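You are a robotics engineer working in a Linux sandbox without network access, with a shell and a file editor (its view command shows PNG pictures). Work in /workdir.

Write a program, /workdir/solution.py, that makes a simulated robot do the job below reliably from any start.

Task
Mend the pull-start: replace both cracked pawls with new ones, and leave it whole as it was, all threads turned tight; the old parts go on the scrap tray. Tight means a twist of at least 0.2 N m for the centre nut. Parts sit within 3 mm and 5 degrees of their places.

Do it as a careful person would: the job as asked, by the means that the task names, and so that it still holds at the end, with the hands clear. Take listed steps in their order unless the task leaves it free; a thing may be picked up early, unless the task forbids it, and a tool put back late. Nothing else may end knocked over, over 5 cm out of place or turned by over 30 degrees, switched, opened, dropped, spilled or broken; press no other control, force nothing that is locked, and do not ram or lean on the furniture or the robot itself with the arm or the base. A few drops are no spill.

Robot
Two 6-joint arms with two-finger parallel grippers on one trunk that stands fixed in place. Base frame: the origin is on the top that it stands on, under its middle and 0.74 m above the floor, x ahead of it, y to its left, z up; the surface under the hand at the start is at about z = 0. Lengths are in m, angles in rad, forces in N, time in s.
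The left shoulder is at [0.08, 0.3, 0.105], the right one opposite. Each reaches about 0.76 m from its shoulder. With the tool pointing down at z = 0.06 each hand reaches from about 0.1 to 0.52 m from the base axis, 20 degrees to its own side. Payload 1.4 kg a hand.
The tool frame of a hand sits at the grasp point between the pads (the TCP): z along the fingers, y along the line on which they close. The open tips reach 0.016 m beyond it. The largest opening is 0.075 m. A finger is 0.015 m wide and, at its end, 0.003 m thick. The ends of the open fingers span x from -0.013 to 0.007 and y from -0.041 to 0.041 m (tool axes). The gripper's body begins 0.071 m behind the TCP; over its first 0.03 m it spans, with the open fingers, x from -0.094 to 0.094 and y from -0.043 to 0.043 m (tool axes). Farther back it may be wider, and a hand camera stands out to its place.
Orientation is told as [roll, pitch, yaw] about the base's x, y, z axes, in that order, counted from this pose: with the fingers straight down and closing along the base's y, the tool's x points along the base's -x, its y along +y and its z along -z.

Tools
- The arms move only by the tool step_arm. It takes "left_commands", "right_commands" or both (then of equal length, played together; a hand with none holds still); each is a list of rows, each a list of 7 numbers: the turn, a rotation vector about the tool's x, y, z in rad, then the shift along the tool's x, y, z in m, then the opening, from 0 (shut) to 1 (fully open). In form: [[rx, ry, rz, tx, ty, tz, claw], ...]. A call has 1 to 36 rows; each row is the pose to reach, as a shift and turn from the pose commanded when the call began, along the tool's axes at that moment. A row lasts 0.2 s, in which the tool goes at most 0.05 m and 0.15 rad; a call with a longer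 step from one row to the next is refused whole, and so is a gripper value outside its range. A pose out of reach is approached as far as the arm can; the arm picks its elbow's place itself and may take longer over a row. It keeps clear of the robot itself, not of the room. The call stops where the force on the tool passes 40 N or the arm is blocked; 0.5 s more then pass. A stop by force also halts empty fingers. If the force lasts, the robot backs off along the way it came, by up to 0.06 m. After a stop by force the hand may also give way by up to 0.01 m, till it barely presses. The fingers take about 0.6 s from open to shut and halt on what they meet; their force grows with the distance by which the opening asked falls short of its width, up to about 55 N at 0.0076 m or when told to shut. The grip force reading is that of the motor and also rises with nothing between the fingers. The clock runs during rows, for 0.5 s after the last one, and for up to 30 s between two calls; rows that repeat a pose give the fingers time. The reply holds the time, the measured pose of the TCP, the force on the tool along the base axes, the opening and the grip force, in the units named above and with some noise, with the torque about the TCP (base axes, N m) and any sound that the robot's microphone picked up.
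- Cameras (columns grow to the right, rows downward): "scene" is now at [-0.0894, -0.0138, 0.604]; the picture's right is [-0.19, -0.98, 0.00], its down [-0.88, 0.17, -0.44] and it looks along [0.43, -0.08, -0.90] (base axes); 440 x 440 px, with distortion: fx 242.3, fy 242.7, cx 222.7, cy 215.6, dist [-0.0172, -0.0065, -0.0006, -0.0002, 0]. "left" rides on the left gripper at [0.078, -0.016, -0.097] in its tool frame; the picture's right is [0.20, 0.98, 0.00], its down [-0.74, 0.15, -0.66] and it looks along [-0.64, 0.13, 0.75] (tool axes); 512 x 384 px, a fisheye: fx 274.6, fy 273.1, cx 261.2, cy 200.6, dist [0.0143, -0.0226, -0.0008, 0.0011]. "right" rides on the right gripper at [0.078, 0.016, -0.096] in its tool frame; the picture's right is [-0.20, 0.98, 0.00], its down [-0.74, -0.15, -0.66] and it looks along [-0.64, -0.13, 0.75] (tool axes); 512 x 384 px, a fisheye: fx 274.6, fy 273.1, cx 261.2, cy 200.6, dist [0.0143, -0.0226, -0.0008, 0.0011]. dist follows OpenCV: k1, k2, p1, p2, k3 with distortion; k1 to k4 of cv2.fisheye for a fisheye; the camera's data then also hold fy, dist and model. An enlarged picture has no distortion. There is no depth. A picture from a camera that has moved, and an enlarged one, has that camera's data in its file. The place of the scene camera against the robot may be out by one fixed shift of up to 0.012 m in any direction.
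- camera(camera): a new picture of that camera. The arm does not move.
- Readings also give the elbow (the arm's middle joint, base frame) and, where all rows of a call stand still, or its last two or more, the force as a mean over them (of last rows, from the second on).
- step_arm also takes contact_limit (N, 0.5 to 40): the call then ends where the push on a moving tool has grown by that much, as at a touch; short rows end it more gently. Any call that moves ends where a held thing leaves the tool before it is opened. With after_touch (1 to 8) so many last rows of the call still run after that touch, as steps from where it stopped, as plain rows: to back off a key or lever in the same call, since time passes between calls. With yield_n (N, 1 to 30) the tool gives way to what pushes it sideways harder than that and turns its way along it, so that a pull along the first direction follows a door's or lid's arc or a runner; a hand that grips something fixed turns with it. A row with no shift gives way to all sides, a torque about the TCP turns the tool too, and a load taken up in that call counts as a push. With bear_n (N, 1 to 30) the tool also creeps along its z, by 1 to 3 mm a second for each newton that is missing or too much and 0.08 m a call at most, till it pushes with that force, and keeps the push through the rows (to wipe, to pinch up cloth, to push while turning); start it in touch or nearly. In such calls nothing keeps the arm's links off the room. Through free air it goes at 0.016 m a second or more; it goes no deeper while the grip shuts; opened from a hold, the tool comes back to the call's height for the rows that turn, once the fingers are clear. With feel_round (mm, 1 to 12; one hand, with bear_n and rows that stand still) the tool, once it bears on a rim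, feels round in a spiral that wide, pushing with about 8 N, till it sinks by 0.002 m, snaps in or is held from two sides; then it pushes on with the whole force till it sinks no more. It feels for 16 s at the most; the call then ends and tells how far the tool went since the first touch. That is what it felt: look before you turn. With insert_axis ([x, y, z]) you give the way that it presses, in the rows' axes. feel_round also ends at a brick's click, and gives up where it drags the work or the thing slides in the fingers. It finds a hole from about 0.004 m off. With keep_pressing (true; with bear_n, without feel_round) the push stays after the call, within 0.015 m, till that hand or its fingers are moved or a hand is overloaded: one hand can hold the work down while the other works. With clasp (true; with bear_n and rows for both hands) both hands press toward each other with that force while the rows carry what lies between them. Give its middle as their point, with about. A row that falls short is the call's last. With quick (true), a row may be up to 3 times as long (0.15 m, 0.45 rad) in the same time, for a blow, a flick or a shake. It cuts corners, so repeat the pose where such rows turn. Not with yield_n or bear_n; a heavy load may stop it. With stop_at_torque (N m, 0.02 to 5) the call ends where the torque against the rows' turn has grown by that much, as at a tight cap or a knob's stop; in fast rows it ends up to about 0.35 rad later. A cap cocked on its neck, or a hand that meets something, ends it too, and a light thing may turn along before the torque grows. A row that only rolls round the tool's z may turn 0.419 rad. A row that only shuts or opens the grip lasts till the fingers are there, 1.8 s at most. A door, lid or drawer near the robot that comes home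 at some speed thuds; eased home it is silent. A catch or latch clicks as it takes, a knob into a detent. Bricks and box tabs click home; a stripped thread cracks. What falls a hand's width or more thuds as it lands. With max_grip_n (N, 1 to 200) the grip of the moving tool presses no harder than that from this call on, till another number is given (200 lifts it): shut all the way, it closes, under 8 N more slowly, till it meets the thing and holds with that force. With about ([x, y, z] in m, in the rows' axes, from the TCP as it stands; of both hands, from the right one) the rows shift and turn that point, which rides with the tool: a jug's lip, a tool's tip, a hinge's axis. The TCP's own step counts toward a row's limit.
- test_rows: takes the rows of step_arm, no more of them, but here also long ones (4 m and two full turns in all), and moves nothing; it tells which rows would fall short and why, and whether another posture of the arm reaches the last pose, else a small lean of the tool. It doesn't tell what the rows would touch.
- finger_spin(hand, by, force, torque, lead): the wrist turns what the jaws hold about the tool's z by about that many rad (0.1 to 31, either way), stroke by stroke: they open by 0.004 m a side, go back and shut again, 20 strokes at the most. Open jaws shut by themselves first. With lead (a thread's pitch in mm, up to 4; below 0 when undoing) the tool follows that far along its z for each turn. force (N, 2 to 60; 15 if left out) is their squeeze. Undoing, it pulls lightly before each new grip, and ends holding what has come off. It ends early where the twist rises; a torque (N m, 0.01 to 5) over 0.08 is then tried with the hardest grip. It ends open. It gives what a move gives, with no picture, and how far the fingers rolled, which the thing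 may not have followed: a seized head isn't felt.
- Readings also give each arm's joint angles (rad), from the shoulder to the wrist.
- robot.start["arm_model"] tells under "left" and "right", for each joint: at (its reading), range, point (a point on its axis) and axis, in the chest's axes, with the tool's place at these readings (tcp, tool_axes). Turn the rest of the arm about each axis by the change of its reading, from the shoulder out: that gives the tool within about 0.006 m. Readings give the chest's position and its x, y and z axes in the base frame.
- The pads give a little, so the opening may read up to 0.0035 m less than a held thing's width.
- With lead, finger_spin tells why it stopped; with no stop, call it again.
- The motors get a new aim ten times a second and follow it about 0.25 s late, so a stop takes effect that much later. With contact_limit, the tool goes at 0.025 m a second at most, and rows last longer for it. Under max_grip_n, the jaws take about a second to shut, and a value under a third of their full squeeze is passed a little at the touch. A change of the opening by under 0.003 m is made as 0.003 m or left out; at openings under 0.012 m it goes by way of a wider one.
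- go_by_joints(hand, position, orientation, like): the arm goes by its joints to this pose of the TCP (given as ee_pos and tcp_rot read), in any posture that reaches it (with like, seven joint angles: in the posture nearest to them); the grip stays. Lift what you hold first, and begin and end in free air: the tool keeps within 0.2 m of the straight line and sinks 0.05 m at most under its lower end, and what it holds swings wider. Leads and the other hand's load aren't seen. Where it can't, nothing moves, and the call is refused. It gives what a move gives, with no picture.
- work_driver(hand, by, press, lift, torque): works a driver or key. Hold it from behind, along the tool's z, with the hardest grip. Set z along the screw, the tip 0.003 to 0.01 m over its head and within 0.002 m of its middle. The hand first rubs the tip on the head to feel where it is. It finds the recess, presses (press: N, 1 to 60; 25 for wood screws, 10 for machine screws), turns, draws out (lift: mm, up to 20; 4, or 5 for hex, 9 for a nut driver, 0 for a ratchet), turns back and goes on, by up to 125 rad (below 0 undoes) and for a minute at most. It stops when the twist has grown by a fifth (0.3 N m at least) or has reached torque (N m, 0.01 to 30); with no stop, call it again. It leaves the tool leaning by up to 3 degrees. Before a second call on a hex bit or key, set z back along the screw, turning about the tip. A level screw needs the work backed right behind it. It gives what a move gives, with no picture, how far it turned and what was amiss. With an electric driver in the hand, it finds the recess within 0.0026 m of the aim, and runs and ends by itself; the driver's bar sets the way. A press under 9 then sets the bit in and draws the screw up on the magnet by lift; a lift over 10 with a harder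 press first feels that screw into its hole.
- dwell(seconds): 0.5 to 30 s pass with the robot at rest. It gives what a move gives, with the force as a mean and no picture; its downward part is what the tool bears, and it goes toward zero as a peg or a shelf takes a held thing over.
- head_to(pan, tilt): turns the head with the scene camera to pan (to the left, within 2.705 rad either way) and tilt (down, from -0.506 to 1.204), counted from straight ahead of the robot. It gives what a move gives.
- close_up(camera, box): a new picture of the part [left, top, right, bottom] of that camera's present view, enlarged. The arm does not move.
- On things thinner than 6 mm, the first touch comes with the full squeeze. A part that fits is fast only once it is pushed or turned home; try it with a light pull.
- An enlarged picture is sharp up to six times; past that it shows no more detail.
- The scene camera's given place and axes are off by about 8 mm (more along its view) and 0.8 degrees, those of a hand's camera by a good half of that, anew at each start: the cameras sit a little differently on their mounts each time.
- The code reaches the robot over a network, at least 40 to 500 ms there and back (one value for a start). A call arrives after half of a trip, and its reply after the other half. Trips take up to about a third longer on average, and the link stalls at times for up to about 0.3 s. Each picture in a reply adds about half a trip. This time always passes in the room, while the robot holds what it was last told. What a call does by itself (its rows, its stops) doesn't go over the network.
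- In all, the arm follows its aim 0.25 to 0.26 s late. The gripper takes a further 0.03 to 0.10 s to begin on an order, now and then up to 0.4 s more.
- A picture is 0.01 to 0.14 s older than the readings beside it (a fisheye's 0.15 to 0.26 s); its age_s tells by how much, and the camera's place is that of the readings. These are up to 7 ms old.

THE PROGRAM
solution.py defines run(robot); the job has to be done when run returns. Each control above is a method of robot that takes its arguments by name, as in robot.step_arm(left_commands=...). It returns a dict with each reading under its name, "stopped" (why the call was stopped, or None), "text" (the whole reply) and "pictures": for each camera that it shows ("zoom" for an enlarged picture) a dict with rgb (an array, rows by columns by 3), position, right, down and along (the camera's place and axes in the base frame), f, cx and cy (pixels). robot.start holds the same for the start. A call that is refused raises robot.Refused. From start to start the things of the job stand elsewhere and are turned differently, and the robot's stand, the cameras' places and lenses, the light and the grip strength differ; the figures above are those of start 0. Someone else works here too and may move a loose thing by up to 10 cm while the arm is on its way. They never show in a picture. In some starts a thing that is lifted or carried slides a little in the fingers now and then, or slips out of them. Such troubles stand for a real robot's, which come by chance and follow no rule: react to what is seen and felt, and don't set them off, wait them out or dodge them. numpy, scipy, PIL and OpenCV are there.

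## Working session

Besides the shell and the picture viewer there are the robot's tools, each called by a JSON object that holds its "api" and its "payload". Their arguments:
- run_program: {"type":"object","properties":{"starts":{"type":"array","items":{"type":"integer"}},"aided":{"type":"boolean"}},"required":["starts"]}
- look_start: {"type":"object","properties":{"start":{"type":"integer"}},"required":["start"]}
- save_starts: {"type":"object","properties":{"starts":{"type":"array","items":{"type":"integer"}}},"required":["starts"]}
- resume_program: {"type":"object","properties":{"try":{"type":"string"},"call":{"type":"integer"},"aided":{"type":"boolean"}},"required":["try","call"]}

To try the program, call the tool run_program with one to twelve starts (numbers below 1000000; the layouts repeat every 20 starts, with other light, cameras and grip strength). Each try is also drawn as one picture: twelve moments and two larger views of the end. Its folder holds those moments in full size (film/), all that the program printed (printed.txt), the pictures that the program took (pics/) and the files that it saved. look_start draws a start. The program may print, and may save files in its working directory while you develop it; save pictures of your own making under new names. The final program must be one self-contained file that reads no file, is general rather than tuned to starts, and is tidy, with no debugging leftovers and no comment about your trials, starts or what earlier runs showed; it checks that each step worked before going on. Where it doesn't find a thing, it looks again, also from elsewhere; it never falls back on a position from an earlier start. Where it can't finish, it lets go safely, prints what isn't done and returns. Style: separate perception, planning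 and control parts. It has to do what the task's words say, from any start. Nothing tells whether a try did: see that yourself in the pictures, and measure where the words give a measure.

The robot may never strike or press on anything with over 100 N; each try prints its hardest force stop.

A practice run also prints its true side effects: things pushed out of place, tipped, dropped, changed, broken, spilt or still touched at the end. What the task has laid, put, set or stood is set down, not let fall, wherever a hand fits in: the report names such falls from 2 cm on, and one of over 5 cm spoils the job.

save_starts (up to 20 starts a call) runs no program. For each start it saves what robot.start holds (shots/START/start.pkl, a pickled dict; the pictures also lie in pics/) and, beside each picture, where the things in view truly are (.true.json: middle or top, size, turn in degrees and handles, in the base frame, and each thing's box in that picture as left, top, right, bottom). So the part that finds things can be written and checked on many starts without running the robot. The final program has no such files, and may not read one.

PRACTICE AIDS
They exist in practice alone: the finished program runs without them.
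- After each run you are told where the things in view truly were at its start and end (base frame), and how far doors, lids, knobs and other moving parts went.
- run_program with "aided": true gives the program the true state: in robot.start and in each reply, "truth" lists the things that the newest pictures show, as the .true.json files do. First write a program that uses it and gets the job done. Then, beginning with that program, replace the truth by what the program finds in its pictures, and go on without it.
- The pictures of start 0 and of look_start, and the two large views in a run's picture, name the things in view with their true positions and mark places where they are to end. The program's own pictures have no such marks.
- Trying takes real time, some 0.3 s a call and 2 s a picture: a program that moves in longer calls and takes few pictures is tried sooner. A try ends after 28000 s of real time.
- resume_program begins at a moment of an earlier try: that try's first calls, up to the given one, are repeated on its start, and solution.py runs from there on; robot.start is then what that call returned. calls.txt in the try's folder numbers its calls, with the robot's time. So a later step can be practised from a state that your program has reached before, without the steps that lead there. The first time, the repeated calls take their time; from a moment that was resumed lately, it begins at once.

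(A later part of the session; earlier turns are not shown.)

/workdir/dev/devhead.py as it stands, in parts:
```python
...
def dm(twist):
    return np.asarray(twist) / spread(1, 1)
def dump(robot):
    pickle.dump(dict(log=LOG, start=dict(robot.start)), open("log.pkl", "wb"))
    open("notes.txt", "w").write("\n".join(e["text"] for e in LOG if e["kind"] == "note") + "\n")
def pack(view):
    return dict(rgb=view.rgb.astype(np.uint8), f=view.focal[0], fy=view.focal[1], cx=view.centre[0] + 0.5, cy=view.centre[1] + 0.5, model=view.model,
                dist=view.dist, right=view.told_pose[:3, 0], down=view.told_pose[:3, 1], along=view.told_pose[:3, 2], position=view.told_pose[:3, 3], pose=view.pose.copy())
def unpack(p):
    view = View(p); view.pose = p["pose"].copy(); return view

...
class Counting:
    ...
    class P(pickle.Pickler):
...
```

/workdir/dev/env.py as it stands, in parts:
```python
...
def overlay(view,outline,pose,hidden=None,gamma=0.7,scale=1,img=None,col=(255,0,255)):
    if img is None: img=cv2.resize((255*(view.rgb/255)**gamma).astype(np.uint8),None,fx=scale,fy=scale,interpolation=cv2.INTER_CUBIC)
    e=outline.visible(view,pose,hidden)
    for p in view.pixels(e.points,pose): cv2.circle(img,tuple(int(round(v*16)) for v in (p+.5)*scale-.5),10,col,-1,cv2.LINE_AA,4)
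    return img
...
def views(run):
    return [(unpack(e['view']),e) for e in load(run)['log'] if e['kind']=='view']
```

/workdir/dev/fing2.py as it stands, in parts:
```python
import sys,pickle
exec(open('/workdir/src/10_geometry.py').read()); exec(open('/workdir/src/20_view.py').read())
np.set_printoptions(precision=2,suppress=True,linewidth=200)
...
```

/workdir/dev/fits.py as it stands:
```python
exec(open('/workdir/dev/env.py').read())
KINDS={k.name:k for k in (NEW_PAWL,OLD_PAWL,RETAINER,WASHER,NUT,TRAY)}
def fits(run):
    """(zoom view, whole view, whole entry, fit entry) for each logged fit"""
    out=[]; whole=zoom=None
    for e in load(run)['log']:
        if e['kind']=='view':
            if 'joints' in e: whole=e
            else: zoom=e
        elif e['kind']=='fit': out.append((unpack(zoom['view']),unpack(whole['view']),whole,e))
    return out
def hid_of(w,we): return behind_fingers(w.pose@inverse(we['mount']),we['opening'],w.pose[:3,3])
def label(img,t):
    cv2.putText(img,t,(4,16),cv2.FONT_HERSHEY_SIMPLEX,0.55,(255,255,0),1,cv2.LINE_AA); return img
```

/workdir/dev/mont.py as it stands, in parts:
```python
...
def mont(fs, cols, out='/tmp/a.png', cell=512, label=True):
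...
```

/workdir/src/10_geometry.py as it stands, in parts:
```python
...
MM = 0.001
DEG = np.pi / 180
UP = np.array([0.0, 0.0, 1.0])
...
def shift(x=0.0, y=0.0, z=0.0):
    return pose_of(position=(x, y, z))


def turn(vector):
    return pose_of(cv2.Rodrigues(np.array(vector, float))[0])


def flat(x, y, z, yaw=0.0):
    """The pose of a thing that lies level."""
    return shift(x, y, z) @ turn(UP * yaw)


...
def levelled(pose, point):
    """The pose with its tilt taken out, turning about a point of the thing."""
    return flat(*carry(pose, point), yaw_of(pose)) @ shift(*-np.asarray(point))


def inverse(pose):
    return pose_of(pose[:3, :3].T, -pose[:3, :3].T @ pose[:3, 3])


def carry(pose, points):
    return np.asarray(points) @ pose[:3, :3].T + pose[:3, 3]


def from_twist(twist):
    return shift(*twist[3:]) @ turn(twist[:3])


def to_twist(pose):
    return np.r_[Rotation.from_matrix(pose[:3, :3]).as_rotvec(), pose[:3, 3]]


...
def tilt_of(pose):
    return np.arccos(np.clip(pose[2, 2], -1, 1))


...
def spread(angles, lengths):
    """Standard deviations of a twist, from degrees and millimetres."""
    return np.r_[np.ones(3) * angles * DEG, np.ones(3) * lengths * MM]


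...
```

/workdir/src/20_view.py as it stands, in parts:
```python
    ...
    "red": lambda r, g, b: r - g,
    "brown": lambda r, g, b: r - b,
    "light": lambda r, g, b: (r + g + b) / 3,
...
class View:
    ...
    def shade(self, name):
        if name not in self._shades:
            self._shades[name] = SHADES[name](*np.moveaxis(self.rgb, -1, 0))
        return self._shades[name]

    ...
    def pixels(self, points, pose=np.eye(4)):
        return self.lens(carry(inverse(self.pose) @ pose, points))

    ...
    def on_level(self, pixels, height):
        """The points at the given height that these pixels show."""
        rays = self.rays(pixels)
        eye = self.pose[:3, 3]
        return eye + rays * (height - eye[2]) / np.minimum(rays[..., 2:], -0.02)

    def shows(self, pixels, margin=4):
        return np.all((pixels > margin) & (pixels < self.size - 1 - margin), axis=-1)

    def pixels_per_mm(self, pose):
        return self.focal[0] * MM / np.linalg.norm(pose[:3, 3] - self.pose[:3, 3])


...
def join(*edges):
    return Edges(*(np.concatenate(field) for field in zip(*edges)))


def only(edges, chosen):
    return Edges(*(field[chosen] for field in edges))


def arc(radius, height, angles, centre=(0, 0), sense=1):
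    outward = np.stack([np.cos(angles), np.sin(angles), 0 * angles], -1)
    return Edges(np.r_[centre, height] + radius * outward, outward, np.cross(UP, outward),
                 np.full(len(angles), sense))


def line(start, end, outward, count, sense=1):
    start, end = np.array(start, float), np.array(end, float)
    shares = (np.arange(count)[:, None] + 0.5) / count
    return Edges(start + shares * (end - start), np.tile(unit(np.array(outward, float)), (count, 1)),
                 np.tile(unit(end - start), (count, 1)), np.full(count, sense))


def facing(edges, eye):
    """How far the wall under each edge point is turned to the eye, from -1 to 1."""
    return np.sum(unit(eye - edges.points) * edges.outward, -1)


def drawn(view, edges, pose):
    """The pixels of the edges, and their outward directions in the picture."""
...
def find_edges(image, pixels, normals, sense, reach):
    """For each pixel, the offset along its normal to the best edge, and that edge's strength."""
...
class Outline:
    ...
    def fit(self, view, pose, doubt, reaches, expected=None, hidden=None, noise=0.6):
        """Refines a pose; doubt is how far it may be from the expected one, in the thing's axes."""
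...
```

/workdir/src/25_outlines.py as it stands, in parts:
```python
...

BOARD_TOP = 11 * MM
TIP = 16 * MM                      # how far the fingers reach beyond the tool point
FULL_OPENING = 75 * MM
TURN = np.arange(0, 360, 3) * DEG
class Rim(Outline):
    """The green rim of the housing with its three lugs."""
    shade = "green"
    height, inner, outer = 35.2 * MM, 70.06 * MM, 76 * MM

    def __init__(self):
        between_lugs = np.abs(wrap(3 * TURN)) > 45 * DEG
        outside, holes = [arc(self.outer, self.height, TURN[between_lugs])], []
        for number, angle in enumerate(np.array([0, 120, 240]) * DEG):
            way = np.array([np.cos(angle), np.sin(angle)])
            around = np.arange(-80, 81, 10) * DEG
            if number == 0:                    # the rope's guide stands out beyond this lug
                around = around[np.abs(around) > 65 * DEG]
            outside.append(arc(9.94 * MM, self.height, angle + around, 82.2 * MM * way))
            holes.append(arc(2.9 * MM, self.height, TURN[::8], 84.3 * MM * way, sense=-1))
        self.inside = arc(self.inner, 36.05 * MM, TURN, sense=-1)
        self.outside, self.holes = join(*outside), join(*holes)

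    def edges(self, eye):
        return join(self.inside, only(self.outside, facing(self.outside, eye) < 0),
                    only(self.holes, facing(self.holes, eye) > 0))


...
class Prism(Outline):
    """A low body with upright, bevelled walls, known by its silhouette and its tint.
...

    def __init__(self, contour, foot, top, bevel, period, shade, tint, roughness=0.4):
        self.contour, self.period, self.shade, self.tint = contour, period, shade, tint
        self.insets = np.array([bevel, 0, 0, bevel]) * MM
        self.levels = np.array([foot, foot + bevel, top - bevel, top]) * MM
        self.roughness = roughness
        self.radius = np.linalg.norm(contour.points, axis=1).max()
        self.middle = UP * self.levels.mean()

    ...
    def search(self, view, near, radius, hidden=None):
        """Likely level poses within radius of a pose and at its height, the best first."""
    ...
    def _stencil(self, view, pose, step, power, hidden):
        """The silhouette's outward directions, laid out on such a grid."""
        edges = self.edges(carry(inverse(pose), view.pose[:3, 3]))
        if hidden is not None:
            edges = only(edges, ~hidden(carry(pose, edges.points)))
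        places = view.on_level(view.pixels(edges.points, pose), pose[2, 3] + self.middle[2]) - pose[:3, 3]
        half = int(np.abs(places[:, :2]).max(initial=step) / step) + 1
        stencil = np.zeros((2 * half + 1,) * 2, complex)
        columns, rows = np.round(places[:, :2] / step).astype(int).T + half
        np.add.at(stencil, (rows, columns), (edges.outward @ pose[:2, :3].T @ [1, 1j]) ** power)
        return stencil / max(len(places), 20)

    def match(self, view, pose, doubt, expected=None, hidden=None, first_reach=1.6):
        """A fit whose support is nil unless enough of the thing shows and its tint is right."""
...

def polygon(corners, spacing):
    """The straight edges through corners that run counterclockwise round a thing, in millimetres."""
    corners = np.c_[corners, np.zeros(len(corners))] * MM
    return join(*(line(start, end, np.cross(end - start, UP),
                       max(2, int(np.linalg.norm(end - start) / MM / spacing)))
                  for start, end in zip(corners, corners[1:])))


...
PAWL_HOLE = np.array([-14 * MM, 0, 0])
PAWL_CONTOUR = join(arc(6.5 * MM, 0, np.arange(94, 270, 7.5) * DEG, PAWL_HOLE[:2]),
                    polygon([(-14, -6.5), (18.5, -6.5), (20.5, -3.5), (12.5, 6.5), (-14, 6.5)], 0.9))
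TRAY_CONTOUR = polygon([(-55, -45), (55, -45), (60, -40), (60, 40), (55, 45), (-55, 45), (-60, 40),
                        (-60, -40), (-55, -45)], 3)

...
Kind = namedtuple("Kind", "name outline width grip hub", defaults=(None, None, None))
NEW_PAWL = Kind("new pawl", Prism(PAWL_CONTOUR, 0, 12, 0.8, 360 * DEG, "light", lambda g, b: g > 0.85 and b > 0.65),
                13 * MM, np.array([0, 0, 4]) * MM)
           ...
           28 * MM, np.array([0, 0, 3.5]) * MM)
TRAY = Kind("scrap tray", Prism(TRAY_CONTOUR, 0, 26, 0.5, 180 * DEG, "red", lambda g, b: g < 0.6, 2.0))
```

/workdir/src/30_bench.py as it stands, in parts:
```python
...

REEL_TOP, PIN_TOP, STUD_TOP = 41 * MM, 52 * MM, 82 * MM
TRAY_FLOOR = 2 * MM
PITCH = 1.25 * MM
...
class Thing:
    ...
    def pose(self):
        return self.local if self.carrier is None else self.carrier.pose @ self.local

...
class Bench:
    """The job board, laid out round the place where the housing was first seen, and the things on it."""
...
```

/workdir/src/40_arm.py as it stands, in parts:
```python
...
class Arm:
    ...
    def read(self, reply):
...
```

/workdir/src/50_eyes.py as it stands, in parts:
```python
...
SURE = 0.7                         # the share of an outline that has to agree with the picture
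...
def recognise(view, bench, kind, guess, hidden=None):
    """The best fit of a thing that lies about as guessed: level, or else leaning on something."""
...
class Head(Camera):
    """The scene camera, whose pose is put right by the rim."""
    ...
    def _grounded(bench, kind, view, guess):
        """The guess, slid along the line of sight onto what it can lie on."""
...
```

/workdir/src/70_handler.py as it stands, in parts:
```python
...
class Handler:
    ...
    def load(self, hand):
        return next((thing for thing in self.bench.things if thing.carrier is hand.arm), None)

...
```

View /tmp/a.png

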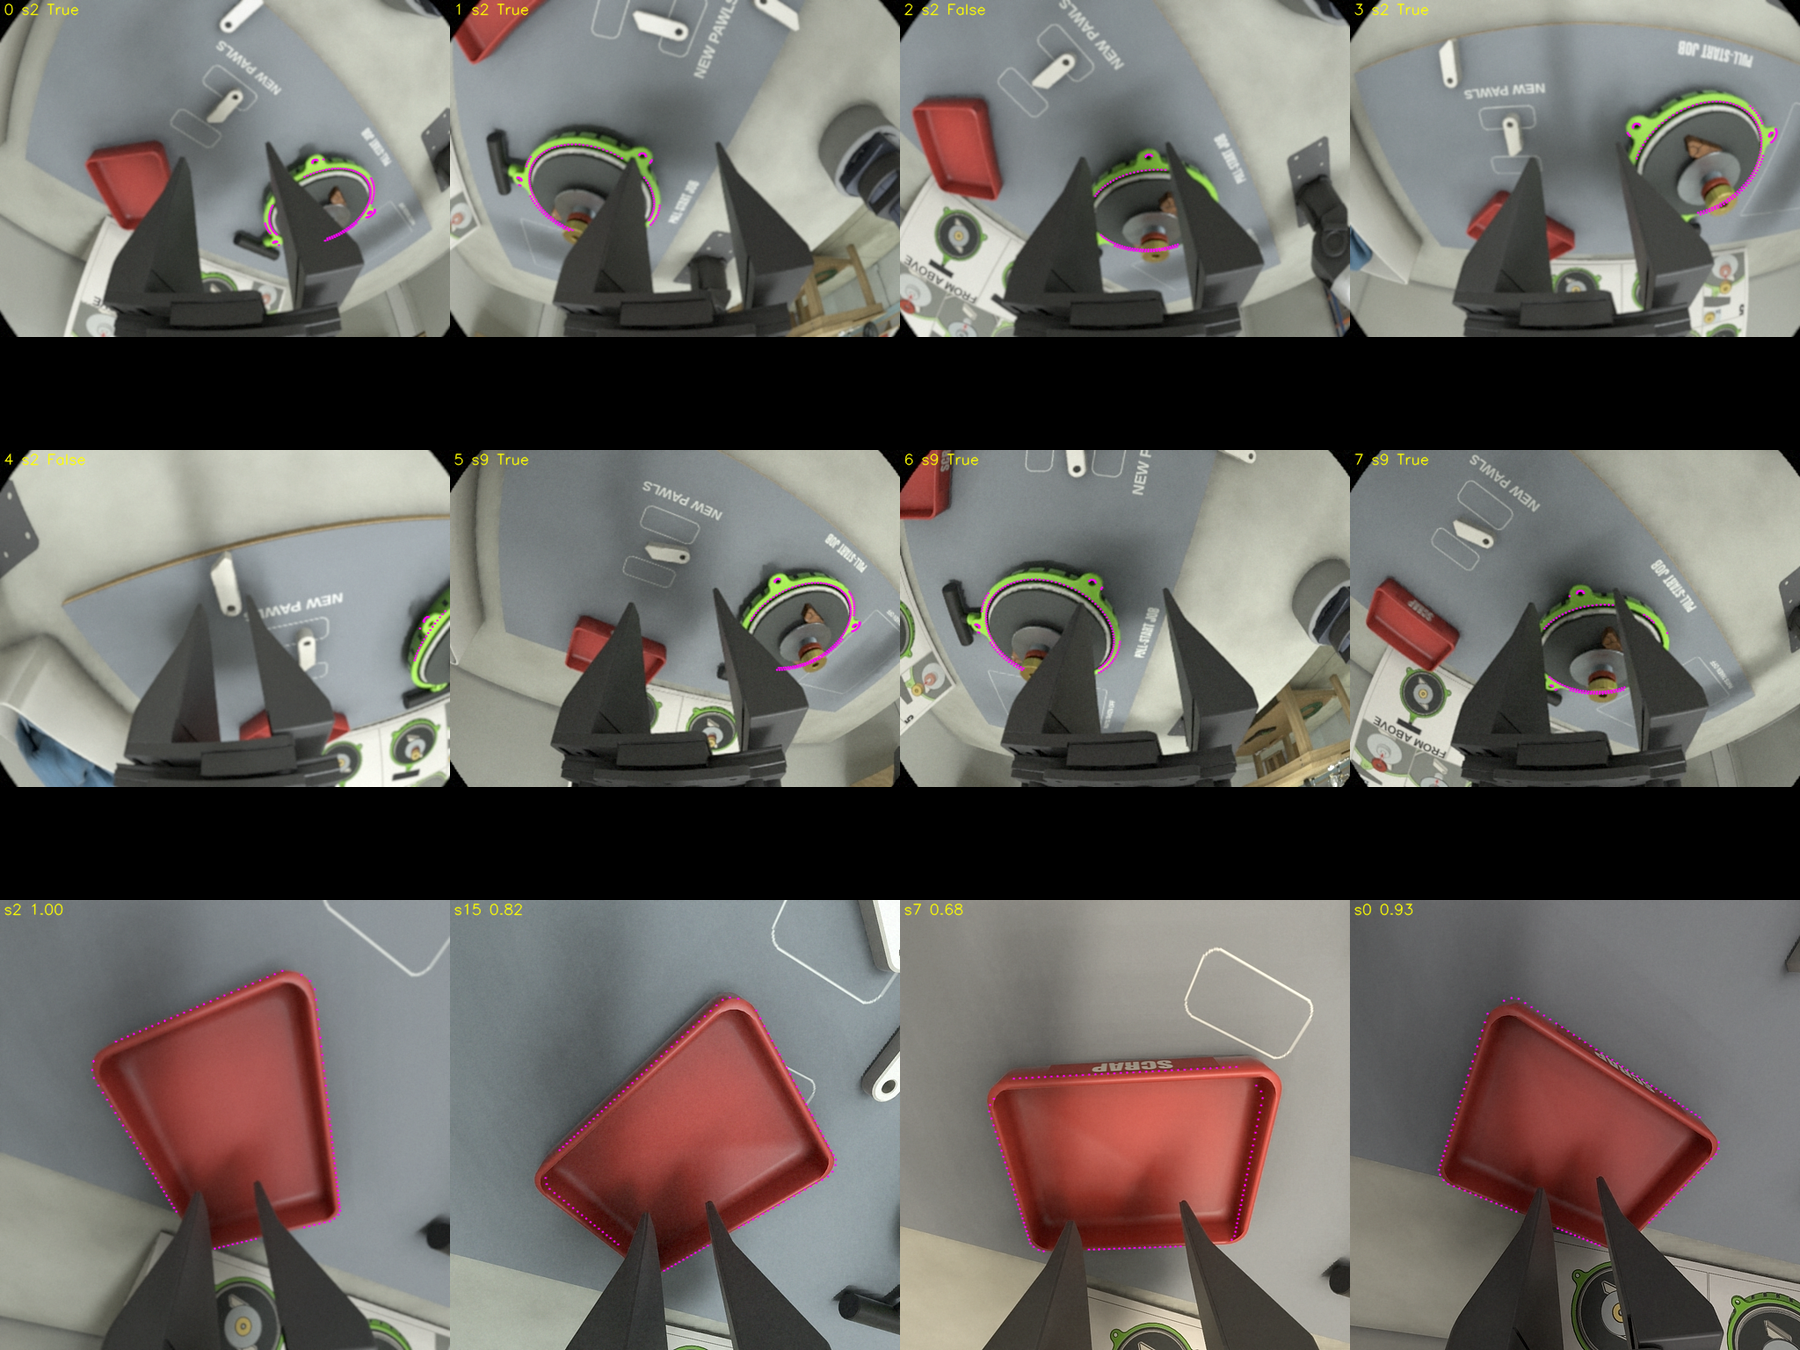

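```bash
cd /workdir && cp -r src /tmp/src_v1 && python3 - <<'EOF'
import re
p='src/25_outlines.py'; s=open(p).read()
s=s.replace('''        return join(self.inside, only(self.outside, facing(self.outside, eye) < 0),
                    only(self.holes, facing(self.holes, eye) > 0))
''','''        edges = join(self.inside, only(self.outside, facing(self.outside, eye) < 0),
                     only(self.holes, facing(self.holes, eye) > 0))
        sight = eye - edges.points
        over_reel = edges.points + sight * (REEL_TOP - edges.points[:, 2:]) / sight[:, 2:]
        return only(edges, np.linalg.norm(over_reel[:, :2], axis=1) > self.reel)
''')
s=s.replace('''    height, inner, outer = 35.2 * MM, 70.06 * MM, 76 * MM
''','''    height, inner, outer, reel = 35.2 * MM, 70.06 * MM, 76 * MM, 64 * MM
''')
s=s.replace('''BOARD_TOP = 11 * MM
''','''BOARD_TOP, REEL_TOP, PIN_TOP, STUD_TOP = 11 * MM, 41 * MM, 52 * MM, 82 * MM
''')
s=s.replace('''    def __init__(self, contour, foot, top, bevel, period, shade, tint, roughness=0.4):
        self.contour, self.period, self.shade, self.tint = contour, period, shade, tint
        self.insets = np.array([bevel, 0, 0, bevel]) * MM
''','''    def __init__(self, contour, foot, top, bevel, period, shade, tint, roughness=0.4, taper=0):
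        self.contour, self.period, self.shade, self.tint = contour, period, shade, tint
        self.insets = np.array([bevel + taper, taper, 0, bevel]) * MM
''')
s=s.replace('''        np.add.at(stencil, (rows, columns), (edges.outward @ pose[:2, :3].T @ [1, 1j]) ** power)
        return stencil / max(len(places), 20)
''','''        weights = edges.sense if power == 1 else np.ones(len(places))
        np.add.at(stencil, (rows, columns), weights * (edges.outward @ pose[:2, :3].T @ [1, 1j]) ** power)
        return stencil / max(np.abs(weights).sum(), 20)
''')
s=s.replace('''def polygon(corners, spacing):''','''class Pawl(Prism):
    """A pawl: its top face with the hole, and the foot of the walls that are turned to the eye."""

    def __init__(self, shade, tint, roughness):
        super().__init__(PAWL_CONTOUR, 0, 12, 0.8, 360 * DEG, shade, tint, roughness)
        self.hole = arc(2.6 * MM, 11.4 * MM, TURN[::5], PAWL_HOLE[:2], sense=-1)

    def edges(self, eye):
        silhouette = super().edges(eye)
        top = np.where(silhouette.points[:, 2:] > self.middle[2], silhouette.points,
                       self.contour.points + UP * self.levels[2])
        foot = only(silhouette, facing(silhouette, eye) > 0.12)
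        return join(silhouette._replace(points=top), foot._replace(sense=0 * foot.sense), self.hole)


def polygon(corners, spacing):''')
s=s.replace('''TRAY_CONTOUR = polygon([(-55, -45), (55, -45), (60, -40), (60, 40), (55, 45), (-55, 45), (-60, 40),
                        (-60, -40), (-55, -45)], 3)''','''TRAY_CONTOUR = polygon([(-53, -45), (53, -45), (60, -38), (60, 38), (53, 45), (-53, 45), (-60, 38),
                        (-60, -38), (-53, -45)], 3)''')
s=s.replace('''Prism(PAWL_CONTOUR, 0, 12, 0.8, 360 * DEG, "light", lambda g, b: g > 0.85 and b > 0.65)''','''Pawl("light", lambda g, b: g > 0.85 and b > 0.65, 0.4)''')
s=s.replace('''Prism(TRAY_CONTOUR, 0, 26, 0.5, 180 * DEG, "red", lambda g, b: g < 0.6, 2.0)''','''Prism(TRAY_CONTOUR, 0, 26, 1.5, 180 * DEG, "ruddy", lambda g, b: g < 0.6, 1.5, taper=3)''')
open(p,'w').write(s)
p='src/30_bench.py'; s=open(p).read()
s=s.replace('''REEL_TOP, PIN_TOP, STUD_TOP = 41 * MM, 52 * MM, 82 * MM
''','')
open(p,'w').write(s)
p='src/20_view.py'; s=open(p).read()
s=s.replace('''    "brown": lambda''','''    "ruddy": lambda r, g, b: 150 * (r - g) / (r + g + 20),
    "brown": lambda''')
open(p,'w').write(s)
EOF
cat > /tmp/t.py <<'EOF'
exec(open('/workdir/dev/fits.py').read())
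ims=[]; keep=[]
for s in (2,9,15,7,0):
    F=fits(f'008_start{s}'); bench=Bench(F[0][3]['housing'])
    for z,w,we,e in F:
        if e['name']!='new pawl': continue
        hid=hid_of(w,we); o=NEW_PAWL.outline
        if e['what']=='locate':
            g=levelled(e['guess'],o.middle)
            fs=[recognise(z,bench,NEW_PAWL,q,hid) for q in o.search(z,g,18*MM,hid)[:3]]
            f=next((f for f in fs if f.support>SURE),fs[0]); info=[round(f.support,2) for f in fs]
        else:
            fs=[o.match(z,e['guess']@shift(z=-drop*MM)@turn([0,pitch*DEG,0]),spread([0.7,6,0.7],[2,0.5,2]),None,hid,2.5) for pitch,drop in ((0,0),(0,3),(12,0),(-12,0),(12,4),(-12,4),(25,2),(-25,2))]
            f=max(fs,key=lambda f:f.support); info=[round(f.support,2) for f in fs]
        print(len(ims),s,e['what'],info,'tilt',round(tilt_of(f.pose)/DEG,1),dm(to_twist(f.pose))[2:], dm(to_twist(inverse(e['guess'])@f.pose)) if e['what']=='held' else '')
        keep.append((z,we,f.pose,e['what'],w))
        ims.append(label(overlay(z,o,f.pose,hid,gamma=0.9),f"{len(ims)} s{s} {e['what']} {f.support:.2f}"))
pickle.dump([(pack(z),we,p,k) for z,we,p,k,w in keep],open('/tmp/keep.pkl','wb'))
mont(ims[:16],4,cell=400); mont(ims[16:32],4,out='/tmp/b.png',cell=400)
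EOF
python3 /tmp/t.py
```

```text
0 2 locate [np.float64(0.93), 0.0] tilt 0.6 [-49.19 152.15 -23.43  12.62] 
1 2 held [np.float64(0.95), np.float64(0.93), np.float64(0.95), np.float64(0.31), np.float64(0.93), np.float64(0.4), 0.0, 0.0] tilt 0.7 [-49.45 152.98 -23.84  42.04] [ 0.16 -0.35 -0.35 -0.03 -0.22  0.22]
2 2 locate [np.float64(0.96), np.float64(0.31), np.float64(0.31)] tilt 0.9 [ -0.37 232.6  -26.01  12.04] 
3 2 locate [np.float64(0.9), np.float64(0.44), np.float64(0.21)] tilt 0.9 [176.3  158.66 -70.25  17.12] 
4 2 held [np.float64(0.39), np.float64(0.34), np.float64(0.43), np.float64(0.42), np.float64(0.46), np.float64(0.31), np.float64(0.45), 0.0] tilt 17.8 [171.67 164.55 -73.18  37.55] [-0.13 18.72 -2.34  3.26  0.25  2.52]
5 2 locate [np.float64(0.93), np.float64(0.2), np.float64(0.22)] tilt 0.7 [-177.96  226.17  -72.6    15.35] 
6 9 locate [np.float64(0.73), np.float64(0.18), np.float64(0.35)] tilt 20.3 [  -5.02  191.1  -106.79   12.27] 
7 9 held [np.float64(0.75), np.float64(0.74), np.float64(0.78), np.float64(0.74), np.float64(0.74), np.float64(0.43), 0.0, np.float64(0.41)] tilt 20.6 [  -2.58  193.08 -104.78   38.92] [ 0.89 -2.48 -0.37 -0.29  0.3   0.79]
8 9 locate [np.float64(0.97), np.float64(0.28)] tilt 1.0 [  0.14 253.76 -34.32  13.13] 
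9 9 locate [np.float64(0.92), np.float64(0.24)] tilt 0.6 [-76.52 305.67 -77.5   13.67] 
10 9 held [np.float64(0.71), np.float64(0.51), np.float64(0.44), np.float64(0.71), np.float64(0.52), np.float64(0.71), np.float64(0.53), 0.0] tilt 0.2 [-77.46 304.41 -76.27  46.1 ] [ 0.04  0.05 -0.49 -1.54 -0.19 -0.01]
11 9 locate [np.float64(0.93), np.float64(0.26), np.float64(0.18)] tilt 0.4 [-179.98  328.94  -35.61   13.04] 
12 15 locate [np.float64(0.93), np.float64(0.2)] tilt 0.5 [-167.48  218.26 -120.84   13.77] 
13 15 held [np.float64(0.9), np.float64(0.9), np.float64(0.47), np.float64(0.3), np.float64(0.5), np.float64(0.43), np.float64(0.49), 0.0] tilt 0.6 [-167.23  220.66 -120.7    43.42] [ 0.03  0.34  0.2   1.05 -0.08  1.62]
14 15 locate [np.float64(0.91), 0.0, np.float64(0.22)] tilt 0.3 [179.85 252.78 -30.34  12.96] 
15 15 locate [np.float64(0.77)] tilt 1.9 [-63.98 132.44 -32.58   8.11] 
16 15 locate [np.float64(0.74), np.float64(0.21), np.float64(0.19)] tilt 0.5 [-63.36 131.65 -28.87   3.22] 
17 15 held [np.float64(0.82), np.float64(0.82), np.float64(0.43), np.float64(0.82), np.float64(0.36), np.float64(0.55), np.float64(0.43), 0.0] tilt 0.4 [-63.43 131.62 -29.52  32.09] [-0.17  0.24  0.26 -0.4  -0.06  0.13]
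18 15 locate [np.float64(0.74), np.float64(0.21), np.float64(0.22)] tilt 1.0 [-120.16  222.83  -73.66   14.54] 
19 7 locate [np.float64(0.92), np.float64(0.41), np.float64(0.29)] tilt 27.3 [170.12 133.39 -99.18   9.47] 
20 7 held [np.float64(0.83), np.float64(0.83), np.float64(0.41), np.float64(0.82), np.float64(0.49), np.float64(0.66), np.float64(0.38), np.float64(0.63)] tilt 18.3 [ 169.64  132.59 -101.82   34.82] [ 1.14 -6.29 -0.02  0.7   0.44  0.8 ]
21 7 locate [np.float64(0.92), np.float64(0.22)] tilt 1.8 [-150.45  182.1  -114.39   12.14] 
22 7 locate [np.float64(0.88)] tilt 0.5 [ 10.58 178.97 -61.02  12.45] 
23 7 held [np.float64(0.48), np.float64(0.82), 0.0, np.float64(0.83), 0.0, np.float64(0.66), 0.0, np.float64(0.3)] tilt 0.9 [ 10.47 178.99 -59.71  41.73] [ 0.19 -3.5  -0.27 -9.29 -0.19 11.49]
24 7 locate [np.float64(0.91), np.float64(0.31)] tilt 0.7 [ -0.38 229.42 -36.82  11.88] 
25 0 locate [np.float64(0.86), np.float64(0.24)] tilt 1.0 [-99.83 175.61 -63.67  16.64] 
26 0 held [np.float64(0.84), np.float64(0.84), np.float64(0.5), np.float64(0.84), np.float64(0.38), np.float64(0.84), np.float64(0.38), 0.0] tilt 0.9 [-98.8  176.47 -61.44  45.29] [ 0.04  0.44  0.19 -0.05 -0.08  0.07]
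27 0 locate [np.float64(0.91), np.float64(0.22)] tilt 0.6 [179.94 212.96 -54.55  12.52] 
28 0 locate [np.float64(0.91), np.float64(0.25), np.float64(0.2)] tilt 0.6 [137.45 257.98 -36.05  12.97] 
29 0 held [np.float64(0.85), np.float64(0.84), np.float64(0.85), np.float64(0.47), np.float64(0.84), np.float64(0.5), np.float64(0.35), 0.0] tilt 0.4 [137.61 258.32 -35.37  44.32] [0.27 0.05 0.01 0.55 0.14 0.07]
30 0 locate [np.float64(0.92), np.float64(0.28)] tilt 0.9 [ -0.15 288.95 -41.99  12.87] 
```

```bash
cd /workdir && cat > /tmp/t2.py <<'EOF'
exec(open('/workdir/dev/fits.py').read())
K=pickle.load(open('/tmp/keep.pkl','rb')); ims=[]
for i in (0,1,12,13,24,28):
    p,we,pose,k=K[i]; z=unpack(p)
    img=overlay(z,NEW_PAWL.outline,pose,None,gamma=0.8,scale=3); c=(z.pixels(np.array([0,0,0.008]),pose)*3).astype(int)
    x0,y0=max(c[0]-280,0),max(c[1]-560,0); ims.append(np.ascontiguousarray(img[y0:y0+1120,x0:x0+560]))
from PIL import Image
W=np.zeros((1120,560*3,3),np.uint8)
for n,a in enumerate(ims[:3]): W[:a.shape[0],560*n:560*n+a.shape[1]]=a
Image.fromarray(W).save('/tmp/a.png')
EOF
python3 /tmp/t2.py
```

```text
(no output)
```

View /tmp/a.png

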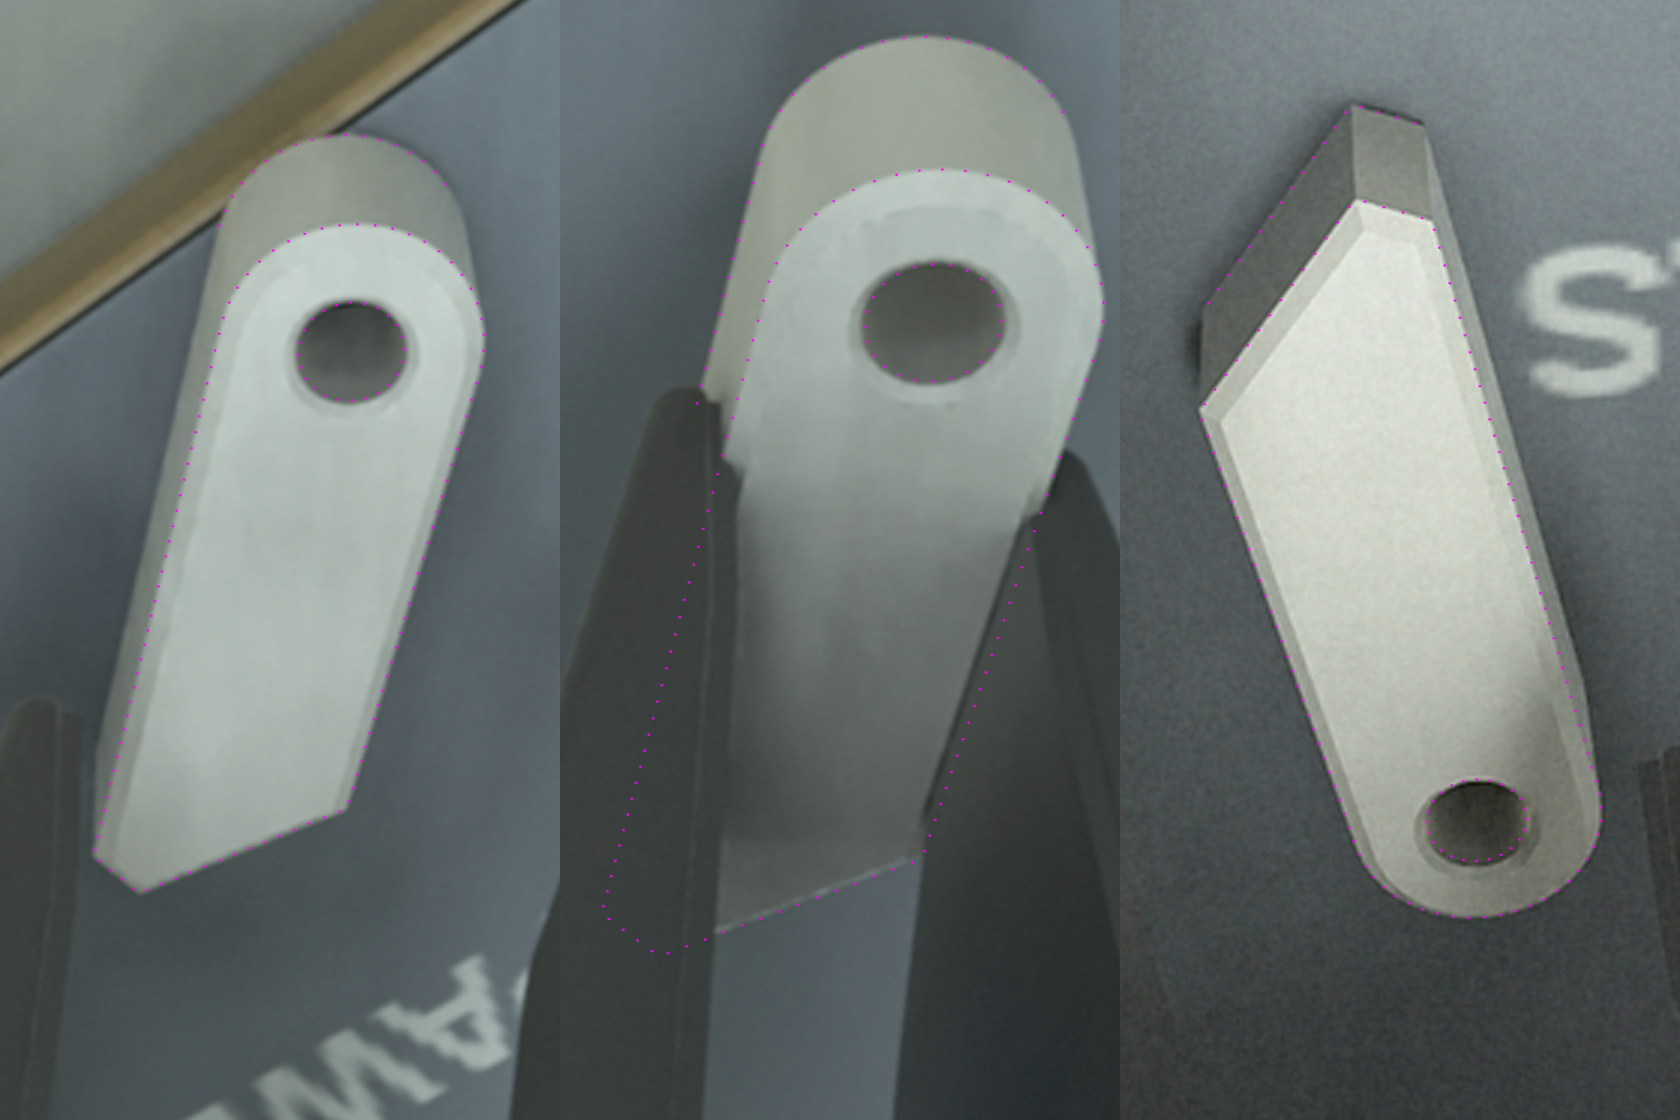

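```bash
cd /workdir && cat > /tmp/t3.py <<'EOF'
exec(open('/workdir/dev/fits.py').read())
from scipy.optimize import least_squares
K=pickle.load(open('/tmp/keep.pkl','rb'))
def model(p):
    bev,fb,hr,hz,hx,x1,x2,y2,x3,R=p
    global PAWL_CONTOUR
    o=Pawl("light",lambda g,b:True,0.4)
    def ln(a,b,n):
        a,b=np.r_[a,0]*MM,np.r_[b,0]*MM; return line(a,b,np.cross(b-a,UP),n)
    c=[(-14,-R),(x1,-R),(x2,y2),(x3,R),(-14,R)]
    o.contour=join(arc(R*MM,0,np.arange(94,270,7.5)*DEG,(-14*MM,0)),*[ln(a,b,n) for a,b,n in zip(c,c[1:],(36,4,14,29))])
    o.insets=np.array([fb,0,0,bev])*MM; o.levels=np.array([0,fb,12-bev,12])*MM
    o.hole=arc(hr*MM,hz*MM,TURN[::5],(hx*MM,0),sense=-1)
    return o
p=np.array([1.0,0.5,2.6,11.4,-14,18.5,20.5,-3.5,12.5,6.5])
idx=[i for i in range(len(K)) if i not in (4,6,7,19,20)]
V={i:unpack(K[i][0]) for i in idx}; P={i:K[i][2] for i in idx}
for it in range(3):
    o=model(p); data=[]
    for i in idx:
        z,we=V[i],K[i][1]; w=unpack(we['view']); hid=hid_of(w,we)
        f=o.fit(z,P[i],spread(3,3),(3,2.5,2),hidden=hid); P[i]=f.pose
        eye=carry(inverse(P[i]),z.pose[:3,3]); e=o.edges(eye); ok=~hid(carry(P[i],e.points))&z.shows(z.pixels(e.points,P[i]))
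        px,n=drawn(z,e,P[i]); off,st=find_edges(z.shade('light'),px,n,e.sense,2.5); ok&=st>3
        data.append((i,eye,ok,px+off[:,None]*n,n,len(px)))
    def res(x):
        o=model(x[:10]); r=[(x[9]-6.5)*100*np.ones(1),(x[6]-20.5)*30*np.ones(1)]
        for k,(i,eye,ok,t,n,N) in enumerate(data):
            e=o.edges(eye)
            if len(e.points)!=N: r.append(np.zeros(ok.sum())); continue
            r.append(np.sum((V[i].pixels(e.points,P[i]@from_twist(x[10+6*k:16+6*k]*1e-3))-t)*n,-1)[ok])
        return np.concatenate(r)
    s=least_squares(res,np.r_[p,np.zeros(6*len(data))],loss='soft_l1',f_scale=0.5,max_nfev=8,diff_step=None)
    p=s.x[:10]
    for k,d in enumerate(data): P[d[0]]=P[d[0]]@from_twist(s.x[10+6*k:16+6*k]*1e-3)
    print(p, 'rms',np.sqrt(np.mean(s.fun**2)))
print([(i,round(P[i][2,3]*1e3,1),round(tilt_of(P[i])/DEG,1)) for i in idx if K[i][3]=='locate'])
EOF
python3 /tmp/t3.py | sed 's/np.float64//g'
```

```text
[  1.05   0.51   2.76  11.37 -14.07  18.46  20.48  -3.47  12.55   6.51] rms 0.3638324458667086
[  0.91   0.77   2.76  11.5  -14.06  18.49  20.51  -3.47  12.59   6.5 ] rms 0.34331417740262654
[  0.38   1.33   2.76  12.03 -14.06  18.49  20.51  -3.47  12.59   6.5 ] rms 0.3414089419763564
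[(0, (12.2), (0.5)), (2, (11.6), (0.7)), (3, (16.7), (0.8)), (5, (14.8), (0.7)), (8, (12.5), (0.9)), (9, (13.2), (0.4)), (11, (12.6), (0.3)), (12, (13.4), (0.3)), (14, (12.5), (0.3)), (15, (7.7), (2.3)), (16, (2.9), (0.3)), (18, (12.8), (0.2)), (21, (11.8), (2.0)), (22, (12.1), (0.4)), (24, (11.5), (0.4)), (25, (16.1), (1.1)), (27, (12.2), (0.5)), (28, (12.6), (0.5)), (30, (12.5), (0.9))]
```

```bash
cd /workdir && python3 - <<'EOF'
p='src/25_outlines.py'; s=open(p).read()
s=s.replace('super().__init__(PAWL_CONTOUR, 0, 12, 0.8, 360','super().__init__(PAWL_CONTOUR, 0, 12, 0.85, 360')
s=s.replace('arc(2.6 * MM, 11.4 * MM,','arc(2.75 * MM, 11.55 * MM,')
s=s.replace('(12.5, 6.5), (-14, 6.5)','(12.6, 6.5), (-14, 6.5)')
open(p,'w').write(s)
EOF
cat > /tmp/t.py <<'EOF'
exec(open('/workdir/dev/fits.py').read())
ims=[]
for s in (2,4,9,15,7,0):
    L=load(f'008_start{s}'); T=[t for t in L['start']['truth'] if 'white' in t['name']] if isinstance(L['start']['truth'],list) else None
    tr=L['start']['truth']; nut=[t for t in tr if 'nut' in t['name']][0]
    bench=Bench(flat(*nut['centre'][:2],0)); print('start',s,[(t['centre'],t['yaw'],t['tilt']) for t in {tuple(t['centre']):t for t in T}.values()])
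    for v,e in views(f'008_start{s}'):
        if e['name']!='scene': continue
        c=v.on_level(v.size/2,BOARD_TOP); ppm=v.pixels_per_mm(shift(*c))
        if v.size[0]/ppm<280: continue
        o=NEW_PAWL.outline; img=None
        for g in o.search(v,shift(*c),0.14):
            f=recognise(v,bench,NEW_PAWL,Head._grounded(bench,NEW_PAWL,v,g))
            print('   ',round(ppm,1),dm(to_twist(f.pose))[2:],round(tilt_of(f.pose)/DEG),round(f.support,2))
            if f.support>0.4: img=overlay(v,o,f.pose,img=img,gamma=1,scale=2)
        if img is not None and len(ims)<6: ims.append(img)
mont(ims,3,cell=600)
EOF
python3 /tmp/t.py
```

```text
start 2 [([0.16, -0.026, 0.017], -49.0, 0), ([0.166, -0.073, 0.017], 176.0, 0)]
    1.4 [-48.93 153.48 -24.    11.61] 1 0.97
    1.4 [176.34 159.32 -71.35  11.6 ] 1 1.0
    1.4 [102.61 146.11  -0.47   0.06] 1 0.4
    1.4 [ 71.95 177.92 -58.88  11.23] 0 0.31
    1.4 [-89.79 260.89 -24.59  11.07] 0 0.29
start 4 [([0.184, -0.156, 0.012], -42.0, 24), ([0.25, -0.149, 0.017], 24.0, 0)]
    1.5 [ -2.03 323.26 -22.82  10.43] 27 0.17
    1.5 [ 11.9  311.17 -18.11  36.18] 31 0.28
    1.5 [ -9.32 309.24 -20.56   9.75] 19 0.32
    1.5 [-90.72 496.46 -71.67  10.96] 1 0.32
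    1.5 [142.72 543.42 -67.19   0.38] 1 0.35
    1.4 [  24.35  245.18 -151.27   10.96] 1 0.92
    1.4 [ -40.39  177.57 -157.69    0.45] 0 0.75
    1.4 [  71.66  235.97 -108.86    6.7 ] 32 0.34
    1.4 [  65.26  172.59 -136.13    0.13] 1 0.35
    1.4 [-100.24  236.89 -123.81    4.77] 31 0.44
start 9 [([0.299, -0.076, 0.017], -77.0, 0), ([0.184, -0.105, 0.013], -2.0, 21)]
    1.4 [-77.1  307.11 -76.55  10.73] 1 0.92
    1.4 [  -4.82  190.7  -107.23   -0.14] 1 0.85
    1.4 [ 85.61 247.8  -92.28   6.05] 28 0.34
    1.4 [ 53.38 249.48 -64.5    3.2 ] 42 0.49
    1.4 [-179.37  289.45  -62.88   10.91] 0 0.38
start 15 [([0.207, -0.126, 0.017], -168.0, 0), ([0.121, -0.033, 0.006], -63.0, 0)]
    1.4 [-167.38  219.2  -121.07   11.06] 1 0.8
    1.4 [-63.28 131.79 -27.87   0.65] 1 0.85
    1.4 [  81.67  234.9  -104.15   10.97] 0 0.33
    1.4 [ 64.78 281.35 -88.6   10.58] 0 0.0
    1.4 [-99.53 202.75 -90.69   5.7 ] 33 0.39
start 7 [([0.132, -0.112, 0.012], 172.0, 25), ([0.179, -0.073, 0.017], 10.0, 0)]
    1.4 [ 11.   178.75 -60.72  11.01] 0 0.73
    1.4 [170.66 135.31 -99.74   6.91] 24 0.96
    1.4 [-89.55 267.68 -63.2   11.07] 0 0.28
    1.4 [ 81.54 146.12 -89.29  11.03] 1 0.35
    1.4 [-88.99 147.14 -48.08  11.01] 4 0.47
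start 0 [([0.255, -0.03, 0.017], 138.0, 0), ([0.175, -0.058, 0.017], -99.0, 0)]
    1.4 [-99.21 176.33 -62.17  11.01] 1 0.87
    1.4 [137.51 257.34 -35.27  10.86] 1 0.79
    1.4 [ 68.11 192.52 -63.67   5.22] 36 0.45
    1.4 [ 84.6  191.91 -96.13   5.92] 31 0.34
    1.4 [-83.89 189.12 -77.73  11.71] 45 0.46
    1.4 [-99.48 176.67 -62.52  11.02] 1 0.93
    1.4 [137.73 257.67 -35.62  10.94] 0 0.75
    1.4 [ 85.33 192.3  -96.34   5.82] 31 0.36
    1.4 [-86.08 189.37 -78.23  11.96] 45 0.46
    1.4 [-86.98 268.76 -58.97  10.99] 0 0.29
```

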